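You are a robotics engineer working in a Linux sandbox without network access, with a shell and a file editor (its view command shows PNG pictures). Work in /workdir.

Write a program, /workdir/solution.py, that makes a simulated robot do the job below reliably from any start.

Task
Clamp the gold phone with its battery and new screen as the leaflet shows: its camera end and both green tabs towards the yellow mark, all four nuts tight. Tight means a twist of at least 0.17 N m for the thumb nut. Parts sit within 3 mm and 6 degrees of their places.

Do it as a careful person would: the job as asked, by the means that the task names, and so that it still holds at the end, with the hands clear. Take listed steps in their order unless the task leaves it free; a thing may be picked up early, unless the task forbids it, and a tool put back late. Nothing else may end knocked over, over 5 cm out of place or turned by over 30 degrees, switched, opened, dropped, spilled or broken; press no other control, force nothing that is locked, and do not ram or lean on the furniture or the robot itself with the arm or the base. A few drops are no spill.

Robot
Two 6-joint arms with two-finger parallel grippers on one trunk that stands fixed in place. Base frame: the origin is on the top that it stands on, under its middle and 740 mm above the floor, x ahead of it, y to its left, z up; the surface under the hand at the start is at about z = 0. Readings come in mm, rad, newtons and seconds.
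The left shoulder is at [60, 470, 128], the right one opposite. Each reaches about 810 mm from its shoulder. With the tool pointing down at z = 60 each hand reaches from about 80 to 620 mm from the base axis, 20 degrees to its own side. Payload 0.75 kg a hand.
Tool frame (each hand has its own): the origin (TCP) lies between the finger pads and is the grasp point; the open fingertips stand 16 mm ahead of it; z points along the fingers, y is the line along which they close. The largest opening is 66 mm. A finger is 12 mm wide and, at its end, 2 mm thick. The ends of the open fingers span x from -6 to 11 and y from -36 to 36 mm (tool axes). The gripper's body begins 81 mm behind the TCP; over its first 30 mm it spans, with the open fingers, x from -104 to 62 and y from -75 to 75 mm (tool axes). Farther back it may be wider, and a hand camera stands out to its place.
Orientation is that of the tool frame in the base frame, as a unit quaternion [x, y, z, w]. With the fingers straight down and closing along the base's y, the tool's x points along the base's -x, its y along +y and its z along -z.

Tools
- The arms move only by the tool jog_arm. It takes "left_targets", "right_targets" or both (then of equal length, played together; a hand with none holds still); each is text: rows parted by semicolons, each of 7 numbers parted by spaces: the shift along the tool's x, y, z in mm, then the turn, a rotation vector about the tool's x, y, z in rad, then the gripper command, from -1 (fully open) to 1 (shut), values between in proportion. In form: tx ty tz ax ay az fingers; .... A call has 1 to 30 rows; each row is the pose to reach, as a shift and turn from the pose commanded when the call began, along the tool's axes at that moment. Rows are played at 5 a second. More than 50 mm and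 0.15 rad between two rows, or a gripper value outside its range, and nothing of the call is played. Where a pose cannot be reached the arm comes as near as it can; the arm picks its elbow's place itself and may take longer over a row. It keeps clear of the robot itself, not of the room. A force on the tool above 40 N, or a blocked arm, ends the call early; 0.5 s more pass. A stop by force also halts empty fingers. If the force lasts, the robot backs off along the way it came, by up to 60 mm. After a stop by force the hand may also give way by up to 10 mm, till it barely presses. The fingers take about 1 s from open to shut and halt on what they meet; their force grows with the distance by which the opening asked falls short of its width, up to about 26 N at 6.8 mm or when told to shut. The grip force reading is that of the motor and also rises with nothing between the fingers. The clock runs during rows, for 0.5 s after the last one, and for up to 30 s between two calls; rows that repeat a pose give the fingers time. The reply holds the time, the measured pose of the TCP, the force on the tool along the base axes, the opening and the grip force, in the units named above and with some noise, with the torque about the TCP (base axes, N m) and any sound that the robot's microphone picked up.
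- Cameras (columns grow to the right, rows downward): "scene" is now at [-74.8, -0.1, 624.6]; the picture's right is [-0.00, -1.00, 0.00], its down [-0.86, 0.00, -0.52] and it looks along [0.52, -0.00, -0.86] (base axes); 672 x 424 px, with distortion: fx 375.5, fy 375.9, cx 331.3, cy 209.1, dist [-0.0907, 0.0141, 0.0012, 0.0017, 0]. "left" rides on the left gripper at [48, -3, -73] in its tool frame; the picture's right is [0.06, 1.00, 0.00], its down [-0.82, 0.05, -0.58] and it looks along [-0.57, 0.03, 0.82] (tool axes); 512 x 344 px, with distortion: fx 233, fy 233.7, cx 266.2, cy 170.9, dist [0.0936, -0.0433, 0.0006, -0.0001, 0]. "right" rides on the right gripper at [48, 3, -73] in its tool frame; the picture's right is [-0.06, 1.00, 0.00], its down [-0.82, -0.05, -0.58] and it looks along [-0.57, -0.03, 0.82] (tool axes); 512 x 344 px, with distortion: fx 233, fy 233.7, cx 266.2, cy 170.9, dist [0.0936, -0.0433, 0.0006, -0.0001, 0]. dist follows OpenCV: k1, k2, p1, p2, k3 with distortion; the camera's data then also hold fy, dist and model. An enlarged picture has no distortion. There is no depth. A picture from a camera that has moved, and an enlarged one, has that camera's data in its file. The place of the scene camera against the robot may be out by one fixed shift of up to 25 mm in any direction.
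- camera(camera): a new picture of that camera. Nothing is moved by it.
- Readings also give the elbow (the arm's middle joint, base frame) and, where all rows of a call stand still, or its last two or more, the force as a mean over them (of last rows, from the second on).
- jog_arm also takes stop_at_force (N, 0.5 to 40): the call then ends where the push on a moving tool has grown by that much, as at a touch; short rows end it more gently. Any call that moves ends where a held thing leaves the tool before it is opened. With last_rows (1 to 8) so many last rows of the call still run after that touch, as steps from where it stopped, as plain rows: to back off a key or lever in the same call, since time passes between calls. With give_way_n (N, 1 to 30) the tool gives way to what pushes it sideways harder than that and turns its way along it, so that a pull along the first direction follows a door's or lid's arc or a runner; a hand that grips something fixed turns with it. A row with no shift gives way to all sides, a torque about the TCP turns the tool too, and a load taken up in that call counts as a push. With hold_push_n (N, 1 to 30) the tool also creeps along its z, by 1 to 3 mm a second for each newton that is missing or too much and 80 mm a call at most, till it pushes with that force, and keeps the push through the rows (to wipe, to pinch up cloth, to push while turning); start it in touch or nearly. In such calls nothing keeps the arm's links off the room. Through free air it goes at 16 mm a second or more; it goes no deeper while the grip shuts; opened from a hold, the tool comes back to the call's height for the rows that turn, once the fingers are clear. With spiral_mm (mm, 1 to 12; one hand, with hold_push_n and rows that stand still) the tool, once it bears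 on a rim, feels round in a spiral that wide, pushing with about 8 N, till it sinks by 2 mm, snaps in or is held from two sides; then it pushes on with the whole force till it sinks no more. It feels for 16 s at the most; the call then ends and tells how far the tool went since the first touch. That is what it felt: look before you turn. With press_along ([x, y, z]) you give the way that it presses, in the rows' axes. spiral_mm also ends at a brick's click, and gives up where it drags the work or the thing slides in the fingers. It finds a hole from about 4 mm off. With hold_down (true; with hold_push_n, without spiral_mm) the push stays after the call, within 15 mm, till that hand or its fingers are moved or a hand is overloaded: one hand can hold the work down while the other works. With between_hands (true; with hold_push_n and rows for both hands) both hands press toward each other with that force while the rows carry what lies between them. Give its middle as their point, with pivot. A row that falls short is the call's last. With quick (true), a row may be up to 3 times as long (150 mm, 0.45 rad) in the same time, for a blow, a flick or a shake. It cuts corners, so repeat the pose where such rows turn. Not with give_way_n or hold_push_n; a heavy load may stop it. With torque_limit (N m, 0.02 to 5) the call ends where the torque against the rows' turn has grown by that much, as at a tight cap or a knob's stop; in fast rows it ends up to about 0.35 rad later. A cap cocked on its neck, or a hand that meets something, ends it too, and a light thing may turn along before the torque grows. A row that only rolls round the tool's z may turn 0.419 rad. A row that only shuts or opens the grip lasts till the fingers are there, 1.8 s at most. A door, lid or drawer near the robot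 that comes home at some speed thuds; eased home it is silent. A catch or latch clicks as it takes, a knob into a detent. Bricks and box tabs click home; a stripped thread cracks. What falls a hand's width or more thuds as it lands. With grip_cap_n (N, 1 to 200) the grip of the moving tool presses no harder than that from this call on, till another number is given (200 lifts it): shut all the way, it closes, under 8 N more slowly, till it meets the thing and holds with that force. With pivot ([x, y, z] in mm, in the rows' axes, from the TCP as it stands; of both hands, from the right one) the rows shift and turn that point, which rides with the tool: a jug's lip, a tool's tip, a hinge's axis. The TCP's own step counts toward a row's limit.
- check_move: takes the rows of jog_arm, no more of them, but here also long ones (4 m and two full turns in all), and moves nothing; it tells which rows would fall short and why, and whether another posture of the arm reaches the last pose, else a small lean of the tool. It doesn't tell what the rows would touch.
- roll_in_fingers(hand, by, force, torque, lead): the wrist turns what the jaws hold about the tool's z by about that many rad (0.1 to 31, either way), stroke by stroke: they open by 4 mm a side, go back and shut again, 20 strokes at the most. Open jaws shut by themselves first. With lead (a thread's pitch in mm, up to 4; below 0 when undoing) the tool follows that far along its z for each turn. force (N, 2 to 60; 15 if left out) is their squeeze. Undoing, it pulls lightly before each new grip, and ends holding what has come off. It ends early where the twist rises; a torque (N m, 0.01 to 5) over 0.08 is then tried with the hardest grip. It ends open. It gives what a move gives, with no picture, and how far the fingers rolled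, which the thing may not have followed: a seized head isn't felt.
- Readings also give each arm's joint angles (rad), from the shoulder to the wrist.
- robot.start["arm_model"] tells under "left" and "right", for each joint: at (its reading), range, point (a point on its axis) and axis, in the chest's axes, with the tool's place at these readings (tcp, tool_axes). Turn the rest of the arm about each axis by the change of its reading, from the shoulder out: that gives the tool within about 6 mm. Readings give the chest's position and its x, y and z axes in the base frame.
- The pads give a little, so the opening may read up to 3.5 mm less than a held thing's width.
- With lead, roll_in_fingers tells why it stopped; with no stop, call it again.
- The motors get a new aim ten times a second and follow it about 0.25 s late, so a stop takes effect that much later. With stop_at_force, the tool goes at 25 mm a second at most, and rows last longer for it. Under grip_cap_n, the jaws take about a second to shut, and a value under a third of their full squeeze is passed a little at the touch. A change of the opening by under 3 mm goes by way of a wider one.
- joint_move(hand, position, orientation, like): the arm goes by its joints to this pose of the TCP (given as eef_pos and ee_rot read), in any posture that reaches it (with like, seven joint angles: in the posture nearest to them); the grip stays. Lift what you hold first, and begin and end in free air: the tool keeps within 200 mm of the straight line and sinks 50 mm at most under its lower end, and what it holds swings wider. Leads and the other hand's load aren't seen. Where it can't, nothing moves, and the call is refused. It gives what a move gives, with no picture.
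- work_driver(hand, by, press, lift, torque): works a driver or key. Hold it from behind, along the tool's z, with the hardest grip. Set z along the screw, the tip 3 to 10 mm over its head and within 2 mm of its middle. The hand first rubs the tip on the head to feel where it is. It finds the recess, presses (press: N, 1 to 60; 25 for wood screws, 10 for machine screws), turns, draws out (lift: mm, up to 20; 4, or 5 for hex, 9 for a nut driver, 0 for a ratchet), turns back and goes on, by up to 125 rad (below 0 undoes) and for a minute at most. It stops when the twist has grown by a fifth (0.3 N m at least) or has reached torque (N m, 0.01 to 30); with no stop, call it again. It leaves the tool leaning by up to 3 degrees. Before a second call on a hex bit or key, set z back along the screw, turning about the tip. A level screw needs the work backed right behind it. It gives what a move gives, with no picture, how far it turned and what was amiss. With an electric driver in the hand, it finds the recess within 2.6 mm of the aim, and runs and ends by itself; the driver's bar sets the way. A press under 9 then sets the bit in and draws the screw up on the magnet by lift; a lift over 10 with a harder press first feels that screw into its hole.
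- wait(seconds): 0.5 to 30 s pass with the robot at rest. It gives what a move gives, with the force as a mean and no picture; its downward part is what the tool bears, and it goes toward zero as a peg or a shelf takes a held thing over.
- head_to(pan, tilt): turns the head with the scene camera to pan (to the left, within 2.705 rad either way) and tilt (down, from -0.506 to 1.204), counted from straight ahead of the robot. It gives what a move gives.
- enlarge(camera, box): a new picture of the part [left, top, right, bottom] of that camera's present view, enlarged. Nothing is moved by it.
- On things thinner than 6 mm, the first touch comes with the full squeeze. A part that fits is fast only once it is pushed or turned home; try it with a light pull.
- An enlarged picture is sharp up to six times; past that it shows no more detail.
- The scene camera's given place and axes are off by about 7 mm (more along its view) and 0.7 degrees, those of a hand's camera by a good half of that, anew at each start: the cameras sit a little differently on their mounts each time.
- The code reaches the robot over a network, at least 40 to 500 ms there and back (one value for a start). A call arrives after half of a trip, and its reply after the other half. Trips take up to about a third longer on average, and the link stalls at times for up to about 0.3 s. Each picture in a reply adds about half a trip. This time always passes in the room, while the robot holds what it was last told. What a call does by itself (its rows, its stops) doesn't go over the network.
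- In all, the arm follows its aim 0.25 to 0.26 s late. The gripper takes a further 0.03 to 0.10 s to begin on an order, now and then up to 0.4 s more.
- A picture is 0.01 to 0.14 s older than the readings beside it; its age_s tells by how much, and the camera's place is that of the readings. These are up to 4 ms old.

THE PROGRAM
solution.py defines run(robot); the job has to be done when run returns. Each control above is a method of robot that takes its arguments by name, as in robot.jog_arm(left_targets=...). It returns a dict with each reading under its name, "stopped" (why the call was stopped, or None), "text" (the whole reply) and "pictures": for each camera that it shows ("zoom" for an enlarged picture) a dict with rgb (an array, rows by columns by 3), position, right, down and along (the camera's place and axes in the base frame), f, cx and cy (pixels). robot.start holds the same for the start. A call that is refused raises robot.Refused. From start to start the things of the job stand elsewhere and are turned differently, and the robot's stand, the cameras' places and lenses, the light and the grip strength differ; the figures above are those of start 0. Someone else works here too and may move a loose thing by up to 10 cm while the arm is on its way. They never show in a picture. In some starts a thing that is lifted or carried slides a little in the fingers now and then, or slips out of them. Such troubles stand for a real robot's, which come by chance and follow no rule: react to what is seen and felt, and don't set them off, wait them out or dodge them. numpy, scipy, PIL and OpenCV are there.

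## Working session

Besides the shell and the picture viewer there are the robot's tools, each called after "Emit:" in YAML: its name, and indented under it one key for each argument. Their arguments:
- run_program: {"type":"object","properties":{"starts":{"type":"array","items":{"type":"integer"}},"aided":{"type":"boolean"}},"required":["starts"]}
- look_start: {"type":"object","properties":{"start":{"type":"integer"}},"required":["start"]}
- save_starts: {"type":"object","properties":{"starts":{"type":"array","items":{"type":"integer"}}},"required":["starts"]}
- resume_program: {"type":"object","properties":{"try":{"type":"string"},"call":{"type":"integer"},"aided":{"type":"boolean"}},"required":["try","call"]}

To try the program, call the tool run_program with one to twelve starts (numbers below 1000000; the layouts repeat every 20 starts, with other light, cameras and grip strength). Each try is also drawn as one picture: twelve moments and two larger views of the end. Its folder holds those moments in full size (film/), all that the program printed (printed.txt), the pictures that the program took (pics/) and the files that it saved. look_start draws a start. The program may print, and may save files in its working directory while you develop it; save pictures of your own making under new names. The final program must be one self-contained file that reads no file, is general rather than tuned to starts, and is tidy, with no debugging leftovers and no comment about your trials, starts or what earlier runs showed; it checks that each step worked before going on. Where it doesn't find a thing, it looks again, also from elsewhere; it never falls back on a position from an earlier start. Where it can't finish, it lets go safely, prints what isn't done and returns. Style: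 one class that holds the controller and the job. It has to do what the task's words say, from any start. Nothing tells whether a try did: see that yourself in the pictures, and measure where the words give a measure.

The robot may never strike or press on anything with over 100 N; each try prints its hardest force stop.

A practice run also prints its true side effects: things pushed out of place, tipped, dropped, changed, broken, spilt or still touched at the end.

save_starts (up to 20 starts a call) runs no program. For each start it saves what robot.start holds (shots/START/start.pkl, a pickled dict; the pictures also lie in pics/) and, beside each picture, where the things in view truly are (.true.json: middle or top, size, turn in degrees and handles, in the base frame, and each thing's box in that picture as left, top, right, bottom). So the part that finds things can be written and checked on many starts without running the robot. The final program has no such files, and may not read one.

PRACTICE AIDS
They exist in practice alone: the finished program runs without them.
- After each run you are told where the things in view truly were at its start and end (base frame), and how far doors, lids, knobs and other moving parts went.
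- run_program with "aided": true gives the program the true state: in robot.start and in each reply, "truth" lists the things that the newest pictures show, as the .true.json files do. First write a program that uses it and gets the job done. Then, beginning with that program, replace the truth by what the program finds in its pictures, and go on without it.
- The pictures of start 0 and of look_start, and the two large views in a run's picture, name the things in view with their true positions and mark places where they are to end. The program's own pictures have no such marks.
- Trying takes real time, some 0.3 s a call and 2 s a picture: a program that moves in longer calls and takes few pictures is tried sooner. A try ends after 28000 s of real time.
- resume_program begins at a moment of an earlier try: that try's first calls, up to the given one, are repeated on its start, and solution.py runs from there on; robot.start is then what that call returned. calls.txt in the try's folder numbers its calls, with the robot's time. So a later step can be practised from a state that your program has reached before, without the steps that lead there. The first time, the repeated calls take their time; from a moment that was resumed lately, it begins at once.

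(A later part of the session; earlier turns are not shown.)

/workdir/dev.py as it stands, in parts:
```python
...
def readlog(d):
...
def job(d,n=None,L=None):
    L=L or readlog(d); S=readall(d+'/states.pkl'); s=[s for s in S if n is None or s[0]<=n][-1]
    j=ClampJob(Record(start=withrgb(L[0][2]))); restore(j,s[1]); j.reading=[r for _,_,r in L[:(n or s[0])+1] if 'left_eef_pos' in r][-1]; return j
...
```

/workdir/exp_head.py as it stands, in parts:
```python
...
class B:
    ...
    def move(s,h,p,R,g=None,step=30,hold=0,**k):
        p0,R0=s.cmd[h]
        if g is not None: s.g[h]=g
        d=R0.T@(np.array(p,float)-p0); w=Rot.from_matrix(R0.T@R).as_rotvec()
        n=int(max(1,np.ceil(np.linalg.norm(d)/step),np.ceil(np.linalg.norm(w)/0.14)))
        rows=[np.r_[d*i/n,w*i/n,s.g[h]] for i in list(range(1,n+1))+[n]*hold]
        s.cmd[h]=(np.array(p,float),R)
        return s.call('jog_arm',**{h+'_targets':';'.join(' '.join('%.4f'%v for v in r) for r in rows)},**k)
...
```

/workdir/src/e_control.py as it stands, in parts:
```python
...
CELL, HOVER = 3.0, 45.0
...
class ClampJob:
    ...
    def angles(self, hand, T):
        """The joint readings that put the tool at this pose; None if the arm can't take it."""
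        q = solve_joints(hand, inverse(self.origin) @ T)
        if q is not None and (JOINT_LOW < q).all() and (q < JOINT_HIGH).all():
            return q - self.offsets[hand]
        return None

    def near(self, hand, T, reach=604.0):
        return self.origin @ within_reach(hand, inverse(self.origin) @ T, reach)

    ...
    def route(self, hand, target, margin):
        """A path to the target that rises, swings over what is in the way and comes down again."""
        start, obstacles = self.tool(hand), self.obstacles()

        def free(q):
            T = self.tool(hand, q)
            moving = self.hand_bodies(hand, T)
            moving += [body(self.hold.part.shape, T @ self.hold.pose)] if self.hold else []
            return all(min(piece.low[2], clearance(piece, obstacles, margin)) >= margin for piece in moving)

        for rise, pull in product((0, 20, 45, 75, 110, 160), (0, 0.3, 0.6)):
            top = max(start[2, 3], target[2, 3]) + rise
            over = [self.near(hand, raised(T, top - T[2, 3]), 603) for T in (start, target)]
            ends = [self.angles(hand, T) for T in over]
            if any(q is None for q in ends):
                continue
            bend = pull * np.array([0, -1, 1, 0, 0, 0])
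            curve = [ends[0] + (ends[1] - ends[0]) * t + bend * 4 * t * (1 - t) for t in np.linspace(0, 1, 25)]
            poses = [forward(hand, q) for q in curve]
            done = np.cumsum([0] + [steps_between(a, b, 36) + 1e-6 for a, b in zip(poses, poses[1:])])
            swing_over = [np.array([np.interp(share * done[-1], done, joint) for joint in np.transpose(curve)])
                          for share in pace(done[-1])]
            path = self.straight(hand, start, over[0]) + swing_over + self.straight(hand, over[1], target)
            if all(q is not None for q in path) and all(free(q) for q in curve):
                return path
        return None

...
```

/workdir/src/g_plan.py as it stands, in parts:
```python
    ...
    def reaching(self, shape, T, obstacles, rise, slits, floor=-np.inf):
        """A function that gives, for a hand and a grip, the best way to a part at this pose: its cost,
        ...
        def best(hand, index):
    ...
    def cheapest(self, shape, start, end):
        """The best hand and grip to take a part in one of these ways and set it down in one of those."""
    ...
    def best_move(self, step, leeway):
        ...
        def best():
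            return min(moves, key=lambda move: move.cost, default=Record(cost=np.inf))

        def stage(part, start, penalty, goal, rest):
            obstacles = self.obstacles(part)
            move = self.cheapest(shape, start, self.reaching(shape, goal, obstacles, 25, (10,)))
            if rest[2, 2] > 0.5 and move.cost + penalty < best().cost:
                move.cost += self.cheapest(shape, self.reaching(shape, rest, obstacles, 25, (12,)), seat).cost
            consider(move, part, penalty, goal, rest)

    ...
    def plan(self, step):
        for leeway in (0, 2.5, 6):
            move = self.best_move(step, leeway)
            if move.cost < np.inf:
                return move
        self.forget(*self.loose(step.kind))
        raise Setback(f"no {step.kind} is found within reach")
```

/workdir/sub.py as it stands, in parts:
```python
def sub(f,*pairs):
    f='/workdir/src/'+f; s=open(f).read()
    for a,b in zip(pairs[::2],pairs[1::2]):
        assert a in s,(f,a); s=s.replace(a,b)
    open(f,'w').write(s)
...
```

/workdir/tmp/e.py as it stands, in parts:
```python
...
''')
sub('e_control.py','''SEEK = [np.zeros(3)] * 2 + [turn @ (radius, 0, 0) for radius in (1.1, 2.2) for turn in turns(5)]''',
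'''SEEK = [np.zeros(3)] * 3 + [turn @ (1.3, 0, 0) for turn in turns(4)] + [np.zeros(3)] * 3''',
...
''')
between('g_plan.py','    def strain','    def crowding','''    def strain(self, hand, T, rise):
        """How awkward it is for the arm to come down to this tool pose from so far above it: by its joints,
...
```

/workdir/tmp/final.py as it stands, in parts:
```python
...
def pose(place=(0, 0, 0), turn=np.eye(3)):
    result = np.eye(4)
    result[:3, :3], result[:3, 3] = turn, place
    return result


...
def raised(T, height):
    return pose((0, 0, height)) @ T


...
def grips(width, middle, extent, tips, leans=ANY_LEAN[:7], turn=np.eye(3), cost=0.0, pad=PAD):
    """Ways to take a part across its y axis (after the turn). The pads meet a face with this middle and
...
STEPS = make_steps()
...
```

```bash
cd /workdir && cat sub.py && cat dev.py && cat src/wrap.py && cat src/exp7.py && cat sum.sh
```

```text
def sub(f,*pairs):
    f='/workdir/src/'+f; s=open(f).read()
    for a,b in zip(pairs[::2],pairs[1::2]):
        assert a in s,(f,a); s=s.replace(a,b)
    open(f,'w').write(s)
def between(f,a,b,new):
    f='/workdir/src/'+f; s=open(f).read(); i=s.index(a); k=s.index(b,i) if b else len(s); open(f,'w').write(s[:i]+new+s[k:])
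import sys, json, glob, pickle
from PIL import Image
import os,time
os.system('cat /workdir/src/[a-h]_*.py > /workdir/tmp/final.py')
exec(compile(open('/workdir/tmp/final.py').read(),'/workdir/tmp/final.py','exec'))
np.set_printoptions(precision=2,suppress=True,linewidth=200)
def loadpic(f):
    p=json.load(open(f[:-4]+'.json')); p['rgb']=np.array(Image.open(f).convert('RGB')); return p
def load(f):
    p=loadpic(f); return make_view(p,stated_pose(p))
def draw(v,items,s=1,reach=2,crop=None):
    im=cv2.resize(v.rgb.clip(0,255).astype(np.uint8),None,fx=s,fy=s,interpolation=cv2.INTER_CUBIC)
    for shape,T in items:
        E=visible_edges(v,shape,T)
        if len(E)==0: continue
        tg,n,w=match_edges(v,E,T,reach); px=project(v,apply(T,E[:,:3])); r=((tg-px)*n).sum(1)
        for p,ri,wi in zip(px,r,w): cv2.circle(im,tuple(int(round(x)) for x in (p+.5)*s-.5),1 if s>1 else 0,(0,255,0) if abs(ri)<1 and wi>.3 else (255,0,0),-1)
    return im
def grid(ims,cols,out='tmp/a.png'):
    h=max(i.shape[0] for i in ims); w=max(i.shape[1] for i in ims); rows=(len(ims)+cols-1)//cols
    m=np.zeros((h*rows,w*cols,3),np.uint8)
    for k,i in enumerate(ims): m[k//cols*h:k//cols*h+i.shape[0],k%cols*w:k%cols*w+i.shape[1]]=i
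    Image.fromarray(m).save(out)
def geofit(maker,G,data,keys,reaches=(5,4,3,2.5,2,2)):
    from scipy.spatial import cKDTree
    G=dict(G)
    for reach in reaches:
        A=np.eye(len(keys))*1.0; B=np.zeros(len(keys))
        for d in data:
            kw=d[3] if len(d)>3 else {}
            sh=maker(**G,**kw); shp=[maker(**dict(G,**{k:G[k]+1e-3}),**kw) for k in keys]
            v=d[0]; T=d[1]=fit_shape([v],sh,d[1],(reach,reach),d[2]).pose
            E=visible_edges(v,sh,T); tg,n,w=match_edges(v,E,T,reach); px=project(v,apply(T,E[:,:3])); r=((tg-px)*n).sum(1); W=w/(1+(r/(.4*reach))**2)**2
            Jg=[]
            for s in shp:
                E2=visible_edges(v,s,T); dd,i=cKDTree(E2[:,:6]).query(E[:,:6])
                Jg.append(np.where(dd<.01,((project(v,apply(T,E2[i,:3]))-px)*n).sum(1)*1e3,0))
            Jg=np.array(Jg).T
            J=np.stack([((project(v,apply(displaced(T,u*1e-3),E[:,:3]))-px)*n).sum(1)*1e3 for u in np.eye(6)],1)
            Jg=Jg-J@np.linalg.solve((J.T*W)@J+np.diag(1/np.square(d[2])),(J.T*W)@Jg)
            A+=(Jg.T*W)@Jg; B+=(Jg.T*W)@r
        for k,dx in zip(keys,np.linalg.solve(A,B)): G[k]+=dx
    print({k:round(float(G[k]),2) for k in keys})
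    return G

def readlog(d):
    L=[]; f=open(d+'/log.pkl','rb')
    while True:
        try: L.append(pickle.load(f))
        except EOFError: break
    fs=[x for x in sorted(glob.glob(d+'/pics/*.png'),key=lambda x:int(x.split('/')[-1].split('_')[0])) if not x.split('/')[-1].startswith('000_')]; k=0
    for n,a,r in L:
        for c,p in r.get('pictures',{}).items():
            if n=='start': p['file']=d+f'/pics/000_{c}.png'
            elif k<len(fs): p['file']=fs[k]; k+=1
    return L
def withrgb(r):
    r=dict(r); r['pictures']={c:dict(p,rgb=np.array(Image.open(p['file']).convert('RGB'))) for c,p in r.get('pictures',{}).items()}; return r
class EndOfLog(BaseException): pass
class Replay:
    class Refused(Exception): pass
    def __init__(s,d): s.L=readlog(d); s.start=withrgb(s.L[0][2]); s.n=0
    def __getattr__(s,name):
        def f(**k):
            s.n+=1
            if s.n>=len(s.L) or s.L[s.n][0]!=name: raise EndOfLog(s.n,name)
            if 'refused' in s.L[s.n][2]: raise s.Refused(s.L[s.n][2]['refused'])
            return withrgb(s.L[s.n][2])
        return f
def readall(f):
    f=open(f,'rb'); L=[]
    while True:
        try: L.append(pickle.load(f))
        except EOFError: return L
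def picture(L,n): return list(withrgb(L[n][2])['pictures'].values())[0]
def showfits(d,ns,cols=3,s=1,extra=[]):
    L=readlog(d); ims=[]
    for n,kind,T0,T,cam,tool,gap,held,score in readall(d+'/fits.pkl'):
        if n in ns:
            v=make_view(picture(L,n),cam,[body(fingers(round(gap)),tool)]); im=draw(v,[(KINDS[kind],T)]+extra,2); cv2.putText(im,f'{n} {score:.2f}',(4,24),0,.9,(255,255,0),2); ims.append(cv2.resize(im,None,fx=s/2,fy=s/2,interpolation=cv2.INTER_AREA))
    grid(ims,cols)
def startkey(n): return tuple(pickle.load(open(f'shots/{n}/start.pkl','rb'))['right_eef_pos'])
def restore(j,d):
    d=dict(d); d['parts']=[Record(**dict(p,shape=KINDS[p['kind']],step=None if p['step'] is None else STEPS[p['step']])) for p in d['parts']]
    d['hold']=d['hold'] and Record(**dict(d['hold'],part=d['parts'][d['hold']['part']])); d['scene']=Record(**d['scene'])
    d['furniture']=d['furniture']+[body(s,d['origin']) for s in TRUNK]; vars(j).update(d)
def job(d,n=None,L=None):
    L=L or readlog(d); S=readall(d+'/states.pkl'); s=[s for s in S if n is None or s[0]<=n][-1]
    j=ClampJob(Record(start=withrgb(L[0][2]))); restore(j,s[1]); j.reading=[r for _,_,r in L[:(n or s[0])+1] if 'left_eef_pos' in r][-1]; return j
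def deg(x): return (np.array(x)*[1,1,1,57.3,57.3,57.3]).round(2)
def closefits(d,ns,L=None,s=3,half=75):
    L=L or readlog(d); ims=[]
    for n,kind,T0,T,cam,tool,gap,held,score in readall(d+'/fits.pkl'):
        if n in ns:
            v=make_view(picture(L,n),cam,[body(fingers(round(gap)),tool)]); im=draw(v,[(KINDS[kind],T)],s)
            c=(project(v,apply(T,KINDS[kind].middle))*s).astype(int).clip(half*s,np.array(im.shape[1::-1])-half*s); im=im[c[1]-half*s:c[1]+half*s,c[0]-half*s:c[0]+half*s].copy()
            cv2.putText(im,f'{d[-2:]} {n} {score:.2f}',(4,24),0,.7,(255,255,0),2); ims.append(im)
    return ims


# ======== dev wrapper
import pickle, time, traceback, base64, zlib
np.set_printoptions(precision=2, suppress=True, linewidth=250)
T00=time.time(); import os
DEV=open('dev.txt','w')
class Logged:
    def __init__(s, robot):
        s.r=robot; s.start=robot.start; s.Refused=robot.Refused; s.f=open('log.pkl','wb'); s.n=0; s.put(('start',{},robot.start))
    def put(s,e):
        r={k:v for k,v in e[2].items() if k!='pictures'}; r['pictures']={k:{a:b for a,b in p.items() if a!='rgb'} for k,p in e[2].get('pictures',{}).items()}
        pickle.dump((e[0],e[1],r),s.f); s.f.flush()
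    def __getattr__(s,name):
        def f(**k):
            try: r=getattr(s.r,name)(**k)
            except s.Refused as e:
                s.n+=1; s.put((name,k,{'refused':str(e)})); note(None,'REFUSED',name,e); raise
            s.n+=1; s.put((name,k,r))
            if r.get('stopped'): note(None,'STOPPED',s.n,r['stopped'])
            return r
        return f
def note(j,*a):
    print(*([f"[{j.robot.n} {j.reading['time_s']:.0f}s {(time.time()-T00)/60:.1f}m]"] if j else []),*[round(float(x),2) if isinstance(x,(float,np.floating)) else x for x in a],file=DEV,flush=True)
def dv(a,b,axes=np.eye(3)): d=deviation(a,b,axes); return np.r_[d[:3],np.degrees(d[3:])].round(1)
def after(name,fn,before=lambda *a,**k:None):
    old=getattr(ClampJob,name)
    def new(j,*a,**k):
        b=before(j,*a,**k)
        try: r=old(j,*a,**k)
        except Setback as e:
            if not getattr(e,'told',0): e.told=1; note(j,'SETBACK in',name,e)
            raise
        fn(j,b,r,*a,**k); return r
    setattr(ClampJob,name,new)
def dump(j):
    d={k:v for k,v in vars(j).items() if k not in('robot','reading','scene','parts','hold','furniture','board','ruled_out')}
    d['parts']=[dict(vars(p),shape=None,step=[s is p.step for s in STEPS].index(True) if p.step else None) for p in j.parts]
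    d['hold']=j.hold and dict(vars(j.hold),part=[p is j.hold.part for p in j.parts].index(True))
    d['scene']={k:v for k,v in vars(j.scene).items() if k in('camera','size','centre','focal','distortion')}; d['furniture']=j.furniture[:1]; d['board']=j.board
    return d
def restore(j,d):
    d=dict(d); d['parts']=[Record(**dict(p,shape=KINDS[p['kind']],step=None if p['step'] is None else STEPS[p['step']])) for p in d['parts']]
    d['hold']=d['hold'] and Record(**dict(d['hold'],part=d['parts'][d['hold']['part']])); d['scene']=Record(**d['scene'])
    d['furniture']=d['furniture']+[body(s,d['origin']) for s in TRUNK]; vars(j).update(d)
STATES=open('states.pkl','wb'); FITS=open('fits.pkl','wb')
def keep(j,*a): j.scene and pickle.dump((j.robot.n,dump(j)),STATES); STATES.flush()
def lean(T): return round(float(np.degrees(np.arccos(-T[2,2]))))
def fitnote(j,T0,fit,hand,part,doubt,slack,axes=np.eye(3),**k):
    note(j,'  sight',part.kind,'score',fit.score,'n',round(fit.count),dv(T0,fit.pose,axes)); sc=hand=='scene'; pickle.dump((j.robot.n,part.kind,T0,fit.pose,j.scene.camera if sc else j.tool(hand)@j.mount[hand],pose((0,0,-900)) if sc else j.tool(hand),9 if sc else j.reading[hand+'_finger_gap'],bool(j.hold),fit.score),FITS); FITS.flush()
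after('plan',lambda j,b,m,step:note(j,'PLAN',[s is step for s in STEPS].index(True),step.kind,m.hand,'cost',m.cost,'at',apply(inverse(j.origin),m.part.pose[:3,3]).round(),'tilt',180-lean(m.part.pose),'lean',lean(m.part.pose@m.take.spin@m.grip.pose),lean(m.grip.pose),'seat' if m.goal is None else apply(inverse(j.origin),m.goal[:3,3]).round()),keep)
after('sight',fitnote,lambda j,h,p,*a,**k:p.pose)
after('sight_clamp',lambda j,b,r,h:note(j,'  clamp',dv(np.eye(4),j.clamp)))
after('settle',lambda j,b,r,h,T,*a:note(j,'  settle',r,j.robot.n-b,'miss',j.miss(h,T),'trim',j.trim),lambda j,*a:j.robot.n)
after('feed',lambda j,b,r,*a:note(j,'  sink',bool(r)))
after('standing_off',lambda j,b,r,h,seat:note(j,'  off',r[0],r[1],'F',j.reading[h+'_wrist_force']))
after('sway_down',lambda j,b,r,h,T,*rad:note(j,'  wiggle' if len(rad)>1 else '  sway miss',j.miss(h,T)))
after('identify',lambda j,b,r,c,sh,*a:note(j,'  ident',c,[k for k in KINDS if KINDS[k] is sh][0],apply(inverse(j.origin),apply(r[0].pose,sh.middle)).round(),'up',r[0].pose[2,2],'merit',r[0].merit))
def tq(j,h): return round(float(j.reading[h+'_torque']@forward(h,j.joints(h))[:3,2]),2)
after('roll',lambda j,b,r,h,a,**k:a>0 and note(j,'STROKE' if a>1 else '  turn',h,abs(j.joints(h)[5]-b),'tq',tq(j,h),'gap',j.reading[h+'_finger_gap'],r or '',j.reading['text'][-90:] if 'sound' in j.reading['text'] else ''),lambda j,h,*a,**k:j.joints(h)[5])
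after('sight_nut',lambda j,b,r,h,n:note(j,'  nut height',r))
after('tighten',lambda j,b,r,n:note(j,'TIGHT',n.stage),keep)
after('run_down',lambda j,b,r,n:note(j,'TIGHT run',n.stage),keep)
class Cap(BaseException): pass
CAP=9999
def capped(j,*a):
    if j.reading['time_s']>CAP: raise Cap()
after('advance',lambda *a:None,capped)
after('set_fingers',lambda j,b,r,h,o,**k:note(j,'  fingers',o,'gap',j.reading[h+'_finger_gap'],'force',j.reading[h+'_gripper_force']))
after('survey',lambda j,b,r:note(j,'SURVEY',len(j.parts)))
after('calibrate',lambda j,b,r,h:note(j,'CAL',h,r,len(j.sightings),np.degrees(j.offsets[h]),dv(CAMERA_MOUNT[h],j.mount[h]),inverse(j.origin)[:3,3]))
for _n in ('pick','seat','set_down','insert','advance','let_go'): after(_n,lambda *a,**k:None)
def run(robot):
    j=ClampJob(Logged(robot))
    try: main(j)
    except Cap: print('CAP')
    except Exception: note(j,traceback.format_exc()); print('CRASH',traceback.format_exc()[-300:])
    note(j,'END'); keep(j)
def main(j): j.run()
CAP=2100
#!/bin/bash
# sum.sh run start [from-call] [to-call]
python3 - "$@" <<'P'
import sys,re,glob
d=glob.glob(f'/workdir/runs/{int(sys.argv[1]):03d}_start{sys.argv[2]}')[0]
a=int(sys.argv[3]) if len(sys.argv)>3 else None; b=int(sys.argv[4]) if len(sys.argv)>4 else 1e9
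n=0; line=''
for l in open(d+'/dev.txt'):
    m=re.match(r'\[(\d+) (\d+)s [^\]]*\] *(.*)',l); t=m.group(3) if m else l.strip(); n=int(m.group(1)) if m else n
    t=re.sub(r' +',' ',t).replace('[ ','[').replace(' ]',']').replace('; the commanded pose is now the measured one','')
    if a is not None:
        if a<=n<=b: print(n,t[:150])
        continue
    if t.startswith('PLAN'):
        p=re.match(r'PLAN (\d+) (\w+ )?(\w+) (l|r)\w+ cost (\S+) at .*?\] tilt (\d+) lean (\d+) \d+ (.*)',t)
        line+=f" |{n} {p[1]}{p[4]}"+(f" c{float(p[5]):.0f}" if float(p[5])>1 else '')+(f" t{p[6]}" if int(p[6])>5 and int(p[6])<175 else '')+(f" L{p[7]}" if int(p[7])>8 else '')+('' if p[8]=='seat' else ' stage')+':'
    elif t.startswith('sight'):
        s=float(re.search(r'score (\S+)',t).group(1))
        if s<0.55: line+=f' s{s:.2f}'
    elif t.startswith('sink'): line+='v' if 'True' in t else 'X'
    elif t.startswith('sway'): line+='~'
    elif t.startswith('wiggle'): line+='w'
    elif t.startswith('STROKE'): line+='O' if 'stop' in t else 'o'
    elif t.startswith('turn'): last=re.search(r'tq (\S+)',t)[1]; line+='.'
    elif t.startswith('TIGHT run'): line+='' if t[-1]=='1' else '!'
    elif t.startswith('TIGHT'): line+=(last if 'last' in dir() else '')+('' if t[-1]=='2' else '!')+' '
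    elif t.startswith('SETBACK'): line+=f' <{n} '+t[11:64]+'>'
    elif t.startswith('SURVEY'): line+=' S'+t[7:]
    elif t.startswith(('GAVE','END','Trace','REFUSED')): line+=f' {t[:60]}'+(f' {n} {m.group(2)}s' if t=='END' else '')
print(d[-9:].split('start')[1],line)
P
```

```bash
cd /workdir && cat src/c_parts.py
```

```text
# ---------------------------------------------------------------- the parts
# A part's frame has its origin under its middle, with z up as it sits in the clamp.

HALF_TURN, FLIP = rot_z(np.pi), rot_y(np.pi)
EITHER_WAY = [np.eye(3), HALF_TURN, FLIP, FLIP @ HALF_TURN]
PAD = np.array([3.0, 0.0, TIP])
ANY_LEAN = (0, 15, 30, 45, 60, 75, 90, 135)
BAY = -12.0


def grips(width, middle, extent, tips, leans=ANY_LEAN[:7], turn=np.eye(3), cost=0.0, pad=PAD):
    """Ways to take a part across its y axis (after the turn). The pads meet a face with this middle and
    extent; tips: how far above the face's lower edge the fingertips end, the best first."""
    result = []
    for lean, side, (rank, tip) in product(sorted({*leans, *(-lean for lean in leans)}), (0, np.pi), enumerate(tips)):
        tool = rot_y(lean * DEG) @ pointing_down(side)
        place = middle + tool[:, 2] * (abs(tool[:, 2]) @ extent - tip)
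        result.append(Record(pose=pose(turn=turn) @ pose(place, tool) @ pose(-np.array(pad)), width=width,
                             cost=cost + 0.5 * rank))
    return result


def make_kind(lumps, edges, tubes=(), spots=(), spins=(np.eye(3),), stances=(np.eye(3),), twin=HALF_TURN,
              patch=None, riser=0.0, **more):
    """spins: the turns that leave it the same; twin: one that nearly does; stances: the ways it can stand;
    colour: that of a patch of this half size, as colour_features gives it; force: how hard to grip it;
    riser: the height of the block that it is likely to lie on."""
    shape = make_shape(lumps, edges, tubes, spots, stances=stances, riser=riser, **more)
    shape.twin, *shape.spins = (pose(shape.middle, turn) @ pose(-shape.middle) for turn in (twin, *spins))
    shape.radius = np.linalg.norm(shape.points - shape.middle, axis=1).max()
    shape.patch, shape.round = np.array(patch or np.ptp(shape.points, axis=0)[:2] / 2), len(spins) > 4
    return shape


def corner_stop():
    def outline(leg):
        return np.array([(0.1, 0.1), (24.9, 0.1), (24.9, leg), (leg, leg), (leg, 24.9), (0.1, 24.9)]) - 12.5

    holes = ((6.8, -6.8), (-6.8, 6.8))
    edges = rim(outline(9.15), 28, 1, 1.5) + rim(outline(11), 0, -1, 1.5) + uprights(outline(11), 0, 24.2, 1.5)
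    edges += line((12.5, -1.5, 24.2), (-1.5, -1.5, 24.2), (0, 1, 0), (0, 0.85, 0.5), 1.5)
    edges += line((-1.5, 12.5, 24.2), (-1.5, -1.5, 24.2), (1, 0, 0), (0.85, 0, 0.5), 1.5)
    edges += [row for hole in holes for row in rim(circle(2.7, hole, 10), 0, -1, polarity=-1, flat=True)]
    leg = np.vstack([block((-12.5, 12.5), (-12.5, -1.5), (0, 24.2)), block((-12.5, 12.5), (-12.5, -3.5), [28])])
    return make_kind([leg, leg[:, [1, 0, 2]]], edges, spots=[((*hole, 0), (-7, -7, 0), -1, DARK) for hole in holes],
                     stances=[np.eye(3), rot_x(90 * DEG), rot_y(-90 * DEG), FLIP], colour=(0, 0, 0.35), force=20,
                     twin=rot(unit(np.array([1, 1, 0])) * np.pi),
                     grips=grips(25, (-7, 0, 14), (5.5, 0, 14), (7, 11, 14), ANY_LEAN)
                     + grips(25, (-7, 0, 14), (5.5, 0, 14), (7, 11, 14), ANY_LEAN, rot_z(90 * DEG)))


def slab(half, height, corner, tips, details=(), lumps=(), **more):
    outline = rectangle(half[0] - 0.1, half[1] - 0.25, corner)
    edges = rim(outline, height - 0.5, 1, 3) + rim(outline, 0.5, -1, 3) + list(details)
    extent, more["grips"] = (0, 0, height / 2), more.get("grips", [])
    for share, cost in ((0, 0), (-0.3, 2.5), (0.3, 2.5), (-0.65, 5), (0.65, 5)):
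        more["grips"] += grips(2 * half[0], (share * half[1], 0, height / 2), extent, tips, ANY_LEAN[:3],
                               rot_z(90 * DEG), cost, (0.5, 0, TIP))
    return make_kind(lumps or [prism(outline, 0, height)], edges, **more)


def pattern(outline, z, polarity=0):
    return rim(outline, z, 1, 3, polarity, True)


def phone():
    marks = pattern(rectangle(23.5, 37.45, 0, (0, BAY)), 8) + pattern(rectangle(25.9, 15.4, 0, (0, 43.4)), 8, -1)
    lumps = [block((-28.9, 28.9), ys, (0, top)) for ys, top in (((-61.7, 61.7), 3), ((-61.7, BAY - 37.5), 8),
                                                                ((BAY + 37.5, 61.7), 8))]
    lumps += [block((23.5 * side, 28.9 * side), (-61.7, 61.7), (0, 8)) for side in (1, -1)]
    return slab((29, 62), 8, 3, (1.5, 4), marks, lumps, colour=(0.17, -0.35, -0.2), force=20, riser=RISER,
                spots=[((x, y, 8), (x, -55, 8), 1, GREEN) for x in (-23.5, 23.5) for y in (31, 44)])


def cross_bar():
    holes = [row for y in (52, -52) for z, up in ((10, 1), (0, -1))
             for row in rim(circle(3.6, (0, y), 12), z, up, flat=True)]
    along = [grip for x in (-40, -18, 0, 18, 40)
             for grip in grips(20, (x, 0, 5), (0, 0, 5), (2, 4), ANY_LEAN[:4], rot_z(90 * DEG), (x / 28) ** 2)]
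    return slab((10, 63), 10, 0, (), holes, spins=EITHER_WAY, stances=[np.eye(3), rot_y(90 * DEG)], grips=along,
                colour=(-0.46, 0.52, -0.65), force=20)


def pressure_plate():
    knob = rim(circle(8.85), 26.8, 1) + pattern(circle(8.85), 8, -1)
    lumps = [prism(rectangle(28.9, 61.75, 5.5), 0, 8), post(9, 8, 27.5)]
    by_knob = [grip for turn in turns(12)[:6] for grip in grips(18, (0, 0, 18), (0, 0, 10), (3,), (0, 15), turn)]
    return slab((29, 62), 8, 5.5, (), knob, lumps, tubes=[(0, 0, 8.85, 8, 27.5)], spins=[np.eye(3), HALF_TURN],
                grips=by_knob, colour=(0, 0, -1.2), patch=(10, 10), force=200)


def ring():
    edges = rim(circle(9, count=36), 9.4, 1) + rim(circle(9, count=36), 0.6, -1)
    edges += rim(circle(3.45, count=16), 9.3, 1, flat=True) + rim(circle(3.45, count=16), 0.7, -1, flat=True)
    return make_kind([post(9, 0, 10)], edges, [(0, 0, 9, 0, 10)], spins=turns(24) + [turn @ FLIP for turn in turns(24)],
                     stances=[np.eye(3), rot_x(90 * DEG)], colour=(0.47, -0.75, -0.3), force=20,
                     grips=grips(18, (0, 0, 5), (0, 0, 5), (1.5, 3.5)))


def thumb_nut():
    edges = rim(circle(12, count=36), 13.7, 1) + rim(circle(12, count=36), 4.7, -1) + rim(circle(6.7), 0.7, -1)
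    edges += rim(circle(3.2, count=16), 13.7, 1, flat=True) + rim(circle(4.1, count=16), 0.7, -1, flat=True)
    return make_kind([post(12, 4.7, 14), post(6.7, 0, 4.7)], edges, [(0, 0, 12, 4.7, 13.7)], spins=turns(24),
                     stances=[np.eye(3), rot_x(90 * DEG), FLIP], colour=(0.22, -0.85, -0.5), force=20, twin=FLIP,
                     grips=grips(24, (0, 0, 9), (0, 0, 5), (0, 3), ANY_LEAN, pad=(0.5, 0, TIP)))


KINDS = {
    "corner stop": corner_stop(),
    "silicone mat": slab((29, 62), 5, 5.8, (-1, 1.2), spins=EITHER_WAY, colour=(0.92, -0.2, -0.47), force=10,
                         riser=RISER),
    "gold phone": phone(),
    "battery": slab((22, 36), 5, 2, (0, 1.2), colour=(-0.28, 0.55, -0.55), force=12, riser=RISER,
                    spots=[((0, 31.5, 5), (0, -33, 5), 1, GREEN)]),
    "new screen": slab((29, 62), 3, 5.8, (-2.5, -0.7, 0.7), pattern(rectangle(24.6, 47, 0, (0, -1.1)), 3, -1),
                       colour=(0, 0, -1.15), patch=(25, 47), force=12, riser=RISER,
                       spots=[((-17.5, 53.5, 3), (17.5, -54, 3), 1, GREEN)]),
    "foam pad": slab((29, 62), 8, 5.8, (1.5, 3.5), spins=EITHER_WAY, colour=(-0.6, -0.42, -0.29), force=6,
                     riser=RISER),
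    "pressure plate": pressure_plate(),
    "cross bar": cross_bar(),
    "buffer ring": ring(),
    "thumb nut": thumb_nut(),
}


def make_steps():
    """The leaflet's steps: a part, its seat on the clamp, how far above that it must fit in, how low the
    fingertips can follow it and how far above its seat it comes to rest on a thread."""
    steps = [("corner stop", pose((27.8 * u, 60.7 * v, PLATE_TOP), turn), PIN_TOP)
             for (u, v), turn in zip(QUARTERS, turns(4))]
    steps += [("silicone mat", pose((0, 0, 20)), 48), ("gold phone", pose((0, 0, 25)), 48),
              ("battery", pose((0, BAY, 28)), 33), ("new screen", pose((0, 0, 33)), 48),
              ("foam pad", pose((0, 0, 36)), 48), ("pressure plate", pose((0, 0, 44)), 48)]
    steps += [("cross bar", pose((0, y, COLLAR_TOP), rot_z(90 * DEG)), STUD_TOP) for y in (-30, 30)]
    steps += [("buffer ring", pose((*stud, COLLAR_TOP + 10)), STUD_TOP) for stud in STUDS]
    steps += [("thumb nut", pose((*STUDS[k], COLLAR_TOP + 20)), STUD_TOP) for k in (0, 2, 1, 3)]
    floors = {"silicone mat": 26, "gold phone": 26, "battery": 33.6, "new screen": 33.6, "foam pad": 36.6}
    return [Record(kind=kind, seat=seat, entry=top - seat[2, 3], floor=floors.get(kind, seat[2, 3] + 0.5),
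                   lead_in=6 * (kind == "thumb nut")) for kind, seat, top in steps]


STEPS = make_steps()
STARTED, IN_PLACE, TIGHT = range(3)
TIPS = [np.eye(3)] + [rot(axis * 15 * DEG) for axis in np.vstack([np.eye(3)[:2], -np.eye(3)[:2]])]


def standing(shape, place, turn):
    """The pose of a part, turned this way, that touches the ground with its middle over the place."""
    T = pose(turn=turn) @ pose(-shape.middle)
    return pose(place - UP * apply(T, shape.points)[:, 2].min()) @ T
```

```bash
cd /workdir && python3 - <<'P'
from sub import *
sub('e_control.py','''        for rise, pull in product((0, 20, 45, 75, 110, 160), (0, 0.3, 0.6)):
            top = max(start[2, 3], target[2, 3]) + rise
            over = [self.near(hand, raised(T, top - T[2, 3]), 603) for T in (start, target)]
''','''        def highest(T, top):
            poses = [self.near(hand, raised(T, height), 603) for height in np.linspace(top - T[2, 3], 0, 5)]
            return next((high for high in poses if self.angles(hand, high) is not None), T)

        for rise, pull in product((0, 20, 45, 75, 110, 160), (0, 0.3, 0.6)):
            over = [highest(T, max(start[2, 3], target[2, 3]) + rise) for T in (start, target)]
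''')
sub('g_plan.py','''        def stage(part, start, penalty, goal, rest):''','''        def stand_up(hand, index):
            return Record(cost=0 if shape.grips[index].pose[2, 2] < -0.55 else np.inf)

        def stage(part, start, penalty, goal, rest):''',
'''            if rest[2, 2] > 0.5 and move.cost + penalty < best().cost:
                move.cost += self.cheapest(shape, self.reaching(shape, rest, obstacles, 25, (12,)), seat).cost
''','''            if move.cost + penalty < best().cost:
                onward = seat if rest[2, 2] > 0.5 else stand_up
                move.cost += self.cheapest(shape, self.reaching(shape, rest, obstacles, 25, (12,)), onward).cost
''')
P
./sum.sh 25 4 | cut -c1-1500 | tail -c 900; echo; ./sum.sh 25 29 | tail -c 500
cat > tmp/t1.py <<'P'
from dev import *
L=readlog('runs/025_start29'); j=job('runs/025_start29',323,L)
m=j.plan(STEPS[9]); print(m.hand,m.cost,m.goal is None)
T=j.near(m.hand,raised(m.part.pose@m.take.spin@m.grip.pose,HOVER)); j.opening[m.hand]=m.take.opening
p=j.route(m.hand,T,14); print(p is not None and len(p))
L=readlog('runs/025_start4')
for n in (653,666,680,700):
    j=job('runs/025_start4',n,L); t=time.time(); m=j.plan(STEPS[19]); print(n,m.hand,round(m.cost,1),m.part.pose[2,2].round(2),m.part.pose[:3,3],m.part.mishaps,None if m.goal is None else (m.goal[2,2].round(2),m.goal[:3,3]),round(time.time()-t,1))
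P
python3 -m tmp.t1
```

```text
4  s0.12 S20 |62 0r:~v |81 1r:~v |102 2r c3 stage: |117 2l:wXw~v |150 3r c4 L15 stage: |165 3l:~v |186 4l:~v |204 5l:~v |221 6l:v |241 7l:~v |260 8l:~v |281 9l t9 L9:wv |299 10r L13:~v |322 11r c4 L30: |325 11r c4 stage: |339 11l L15:~v |363 12l:~v |384 13l L15:w~v |405 14r c3 L30:~v |428 15r c1 L15:~v |449 16l:vooooooO |504 17r c2 L30:vooooooO |561 18r c1 L15: <572 pick stopped in row 5 (right hand): the held thing le> s0.09 S20 |580 18r c5 t90 L45:vooooooO |653 19l c23 t90 stage: |666 19l c23 t90 stage: |680 19l c23 t90 stage: |693 19l c23 t90 stage: |706 19l c23 t90 stage: |720 19l c23 t90 stage: |735 19l c23 t90 stage: |748 19l c23 t90 stage: |760 19l c23 t90 stage: |773 19l c23 t90 stage: |786 19l c23 t90 stage: |799 19l c23 t90 stage: |811 19l c23 t90 stage: |827 19l c23 t90 stage: |840 19l c23 t90 stage: |852 19l c23 t90 stage: END job END 866 1868s

 advance there is no free way> S20 |329 9l t12 L12: <329 advance there is no free way> S20 |330 9l t12 L12: <330 advance there is no free way> S20 |331 9l t12 L12: <331 advance there is no free way> S20 |332 9l t12 L12: <332 advance there is no free way> S20 |333 9l t12 L12: <333 advance there is no free way> S20 |334 9l t12 L12: <334 advance there is no free way> S20 |335 9l t12 L12: <335 advance there is no free way> S20 |336 9l t12 L12: <336 advance there is no free way> END job END 336 644s
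left 0.16777276196921276 True
14
653 left 25.1 -0.01 [-150.48  -19.37   11.7 ] 0 (np.float64(0.0), array([-240.67,  -96.94,   11.64])) 10.4
666 left 25.1 0.0 [-233.67  -96.94   11.64] 0 (np.float64(0.0), array([-240.67,  -96.94,   11.64])) 4.4
680 left 25.1 0.0 [-233.67  -96.94   11.64] 0 (np.float64(0.0), array([-240.67,  -96.94,   11.64])) 4.4
700 left 25.1 0.0 [-233.67  -96.94   11.64] 0 (np.float64(0.0), array([-240.67,  -96.94,   11.64])) 4.3
```

```bash
cd /workdir && cat > tmp/t1.py <<'P'
from dev import *
L=readlog('runs/025_start4')
for n in (653,666):
    j=job('runs/025_start4',n,L)
    for k in range(4):
        t=time.time(); m=j.plan(STEPS[19]); print(n,m.hand,round(m.cost,1),m.part.pose[:3,2],m.part.pose[:3,3],None if m.goal is None else (m.goal[:3,2],m.goal[:3,3]),round(time.time()-t,1))
        if m.goal is None: break
        m.part.pose=m.rest
P
python3 -m tmp.t1
```

```text
653 left 25.1 [-0.99 -0.12 -0.01] [-150.48  -19.37   11.7 ] (array([0.5 , 0.87, 0.  ]), array([-240.67,  -96.94,   11.64])) 10.0
653 left 4.2 [0.5  0.87 0.  ] [-240.67  -96.94   11.64] None 0.5
666 left 25.1 [-0.5   0.87  0.  ] [-233.67  -96.94   11.64] (array([0.5 , 0.87, 0.  ]), array([-240.67,  -96.94,   11.64])) 4.3
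666 left 4.2 [0.5  0.87 0.  ] [-240.67  -96.94   11.64] None 0.5
```

```bash
cd /workdir && sed -n '/^PLATE_TOP\|^CLAMP\|^def clamp/,$p' src/b_shapes.py | head -90; grep -n "def silhouettes" -A14 src/d_pictures.py; grep -n "^def refit" -A22 src/d_pictures.py
```

```text
def clamp_shape():
    outline = rectangle(75, 100, 8)
    lumps, tubes = [prism(outline, 8, PLATE_TOP - 0.4)], []
    edges = rim(outline, 18.8, 1, 4, -1) + rim(outline, 9.1, -1, 4, -1)
    edges += rim(rectangle(14.2, 6.2, 0, (0, 89)), PLATE_TOP, 1, 2, 1, True)
    for stud, (u, v) in zip(STUDS, QUARTERS):
        lumps += [post(7, PLATE_TOP, COLLAR_TOP, stud), post(3, COLLAR_TOP, STUD_TOP - 0.5, stud)]
        tubes += [(*stud, 7, PLATE_TOP, COLLAR_TOP), (*stud, 3, COLLAR_TOP, STUD_TOP - 1)]
        edges += rim(circle(7, stud, 14), COLLAR_TOP, 1) + rim(circle(2, stud, 8), STUD_TOP, 1)
        for pin in ((34.9 * u, 54.4 * v), (21.4 * u, 67.9 * v)):
            lumps.append(post(2.4, PLATE_TOP, PIN_TOP - 0.5, pin))
            edges += rim(circle(1.6, pin, 8), PIN_TOP, 1, polarity=1)
    return make_shape(lumps, edges, tubes, [((0, 89, PLATE_TOP), (0, -89, PLATE_TOP), 1, YELLOW)])


CLAMP = clamp_shape()
BOARD = make_shape([prism(rectangle(144.6, 413.5), 0, 8)], rim(rectangle(144.6, 413.5), 8, 1, 10, 1), step=10)
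LEAFLET_SHEET = rectangle(210.4, 150.5, 0, (0, 150.5))
LEAFLET = make_shape([prism(LEAFLET_SHEET, -6, 0)], rim(LEAFLET_SHEET, 0, 1, 8), step=15)
TRUNK = [make_shape([post(62, 0, 20), np.vstack([post(45, 20, 60), post(25, 330, 340, (-50, 0))])], step=20)] + [
    make_shape([post(115, 0, 25, SHOULDER[hand][:2]), post(70, 25, 190, SHOULDER[hand][:2])], step=20)
    for hand in HANDS]


249:def silhouettes(view, bodies):
250-    mask = np.zeros(view.rgb.shape[:2], np.uint8)
251-    for other in bodies:
252-        pixels = project(view, other.points)
253-        pixels = pixels[pixels[:, 0] > -1e4]
254-        if len(pixels):
255-            cv2.fillConvexPoly(mask, cv2.convexHull(pixels.round().astype(np.int32)), 1)
256-    return mask
257-
258-
259-def colour_share(view, grey, shape, T):
260-    """How much of a part's patch of colour shows within its outline in the picture."""
261-    mask = silhouettes(view, [body(shape, T)]) > 0
262-    share = likeness(colour_features(view.rgb[mask], grey), shape.colour).sum() / max(mask.sum(), 1)
263-    return share * np.prod(np.ptp(shape.points, axis=0)[:2] / 2 / shape.patch) ** 0.6
210:def refit(view, shape, T, doubt, slack, axes=np.eye(3), either_way=False):
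211-    """Fit a part that may lie so many mm from this pose and, if either_way, may lie the other way round."""
212-    scale = magnification(view, apply(T, shape.middle))
213-    reaches = (max(3 * scale // 2, 4), 4, 3, 2, 2)
214-    axis = axes[:, np.argmax(slack[3:])] * max(slack[3:])
215-    trials = [displaced(T, np.r_[axes[:, 2] * slack[2] * depth, axis * k])
216-              for depth, k in product((0, -1.6, 1.6), np.linspace(-1.5, 1.5, 7))]
217-    fit = fit_shape([view], shape, T, reaches, slack, axes=axes)
218-    found = locate(view, shape, trials, doubt * scale, max(2, scale), slack, 6, axes)
219-    fit = polish(view, shape, found if found.score > fit.score + 0.04 else fit, reaches[1:], slack, axes)
220-    if either_way and fit.merit < 0.9:
221-        twin = refit(view, shape, fit.pose @ shape.twin, 4, slack, axes)
222-        return twin if twin.merit > fit.merit + (0.04 if shape.round else 0.12) else fit
223-    return fit
224-
225-
226-def peaks(response, places, spacing, count):
227-    """The places of a map's highest values, with the values, at least spacing apart."""
228-    response, result = response.copy(), []
229-    for _ in range(count):
230-        best = np.unravel_index(response.argmax(), response.shape)
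231-        result.append((places[best], response[best]))
232-        response[np.linalg.norm(places - places[best], axis=-1) < spacing] = -np.inf
```

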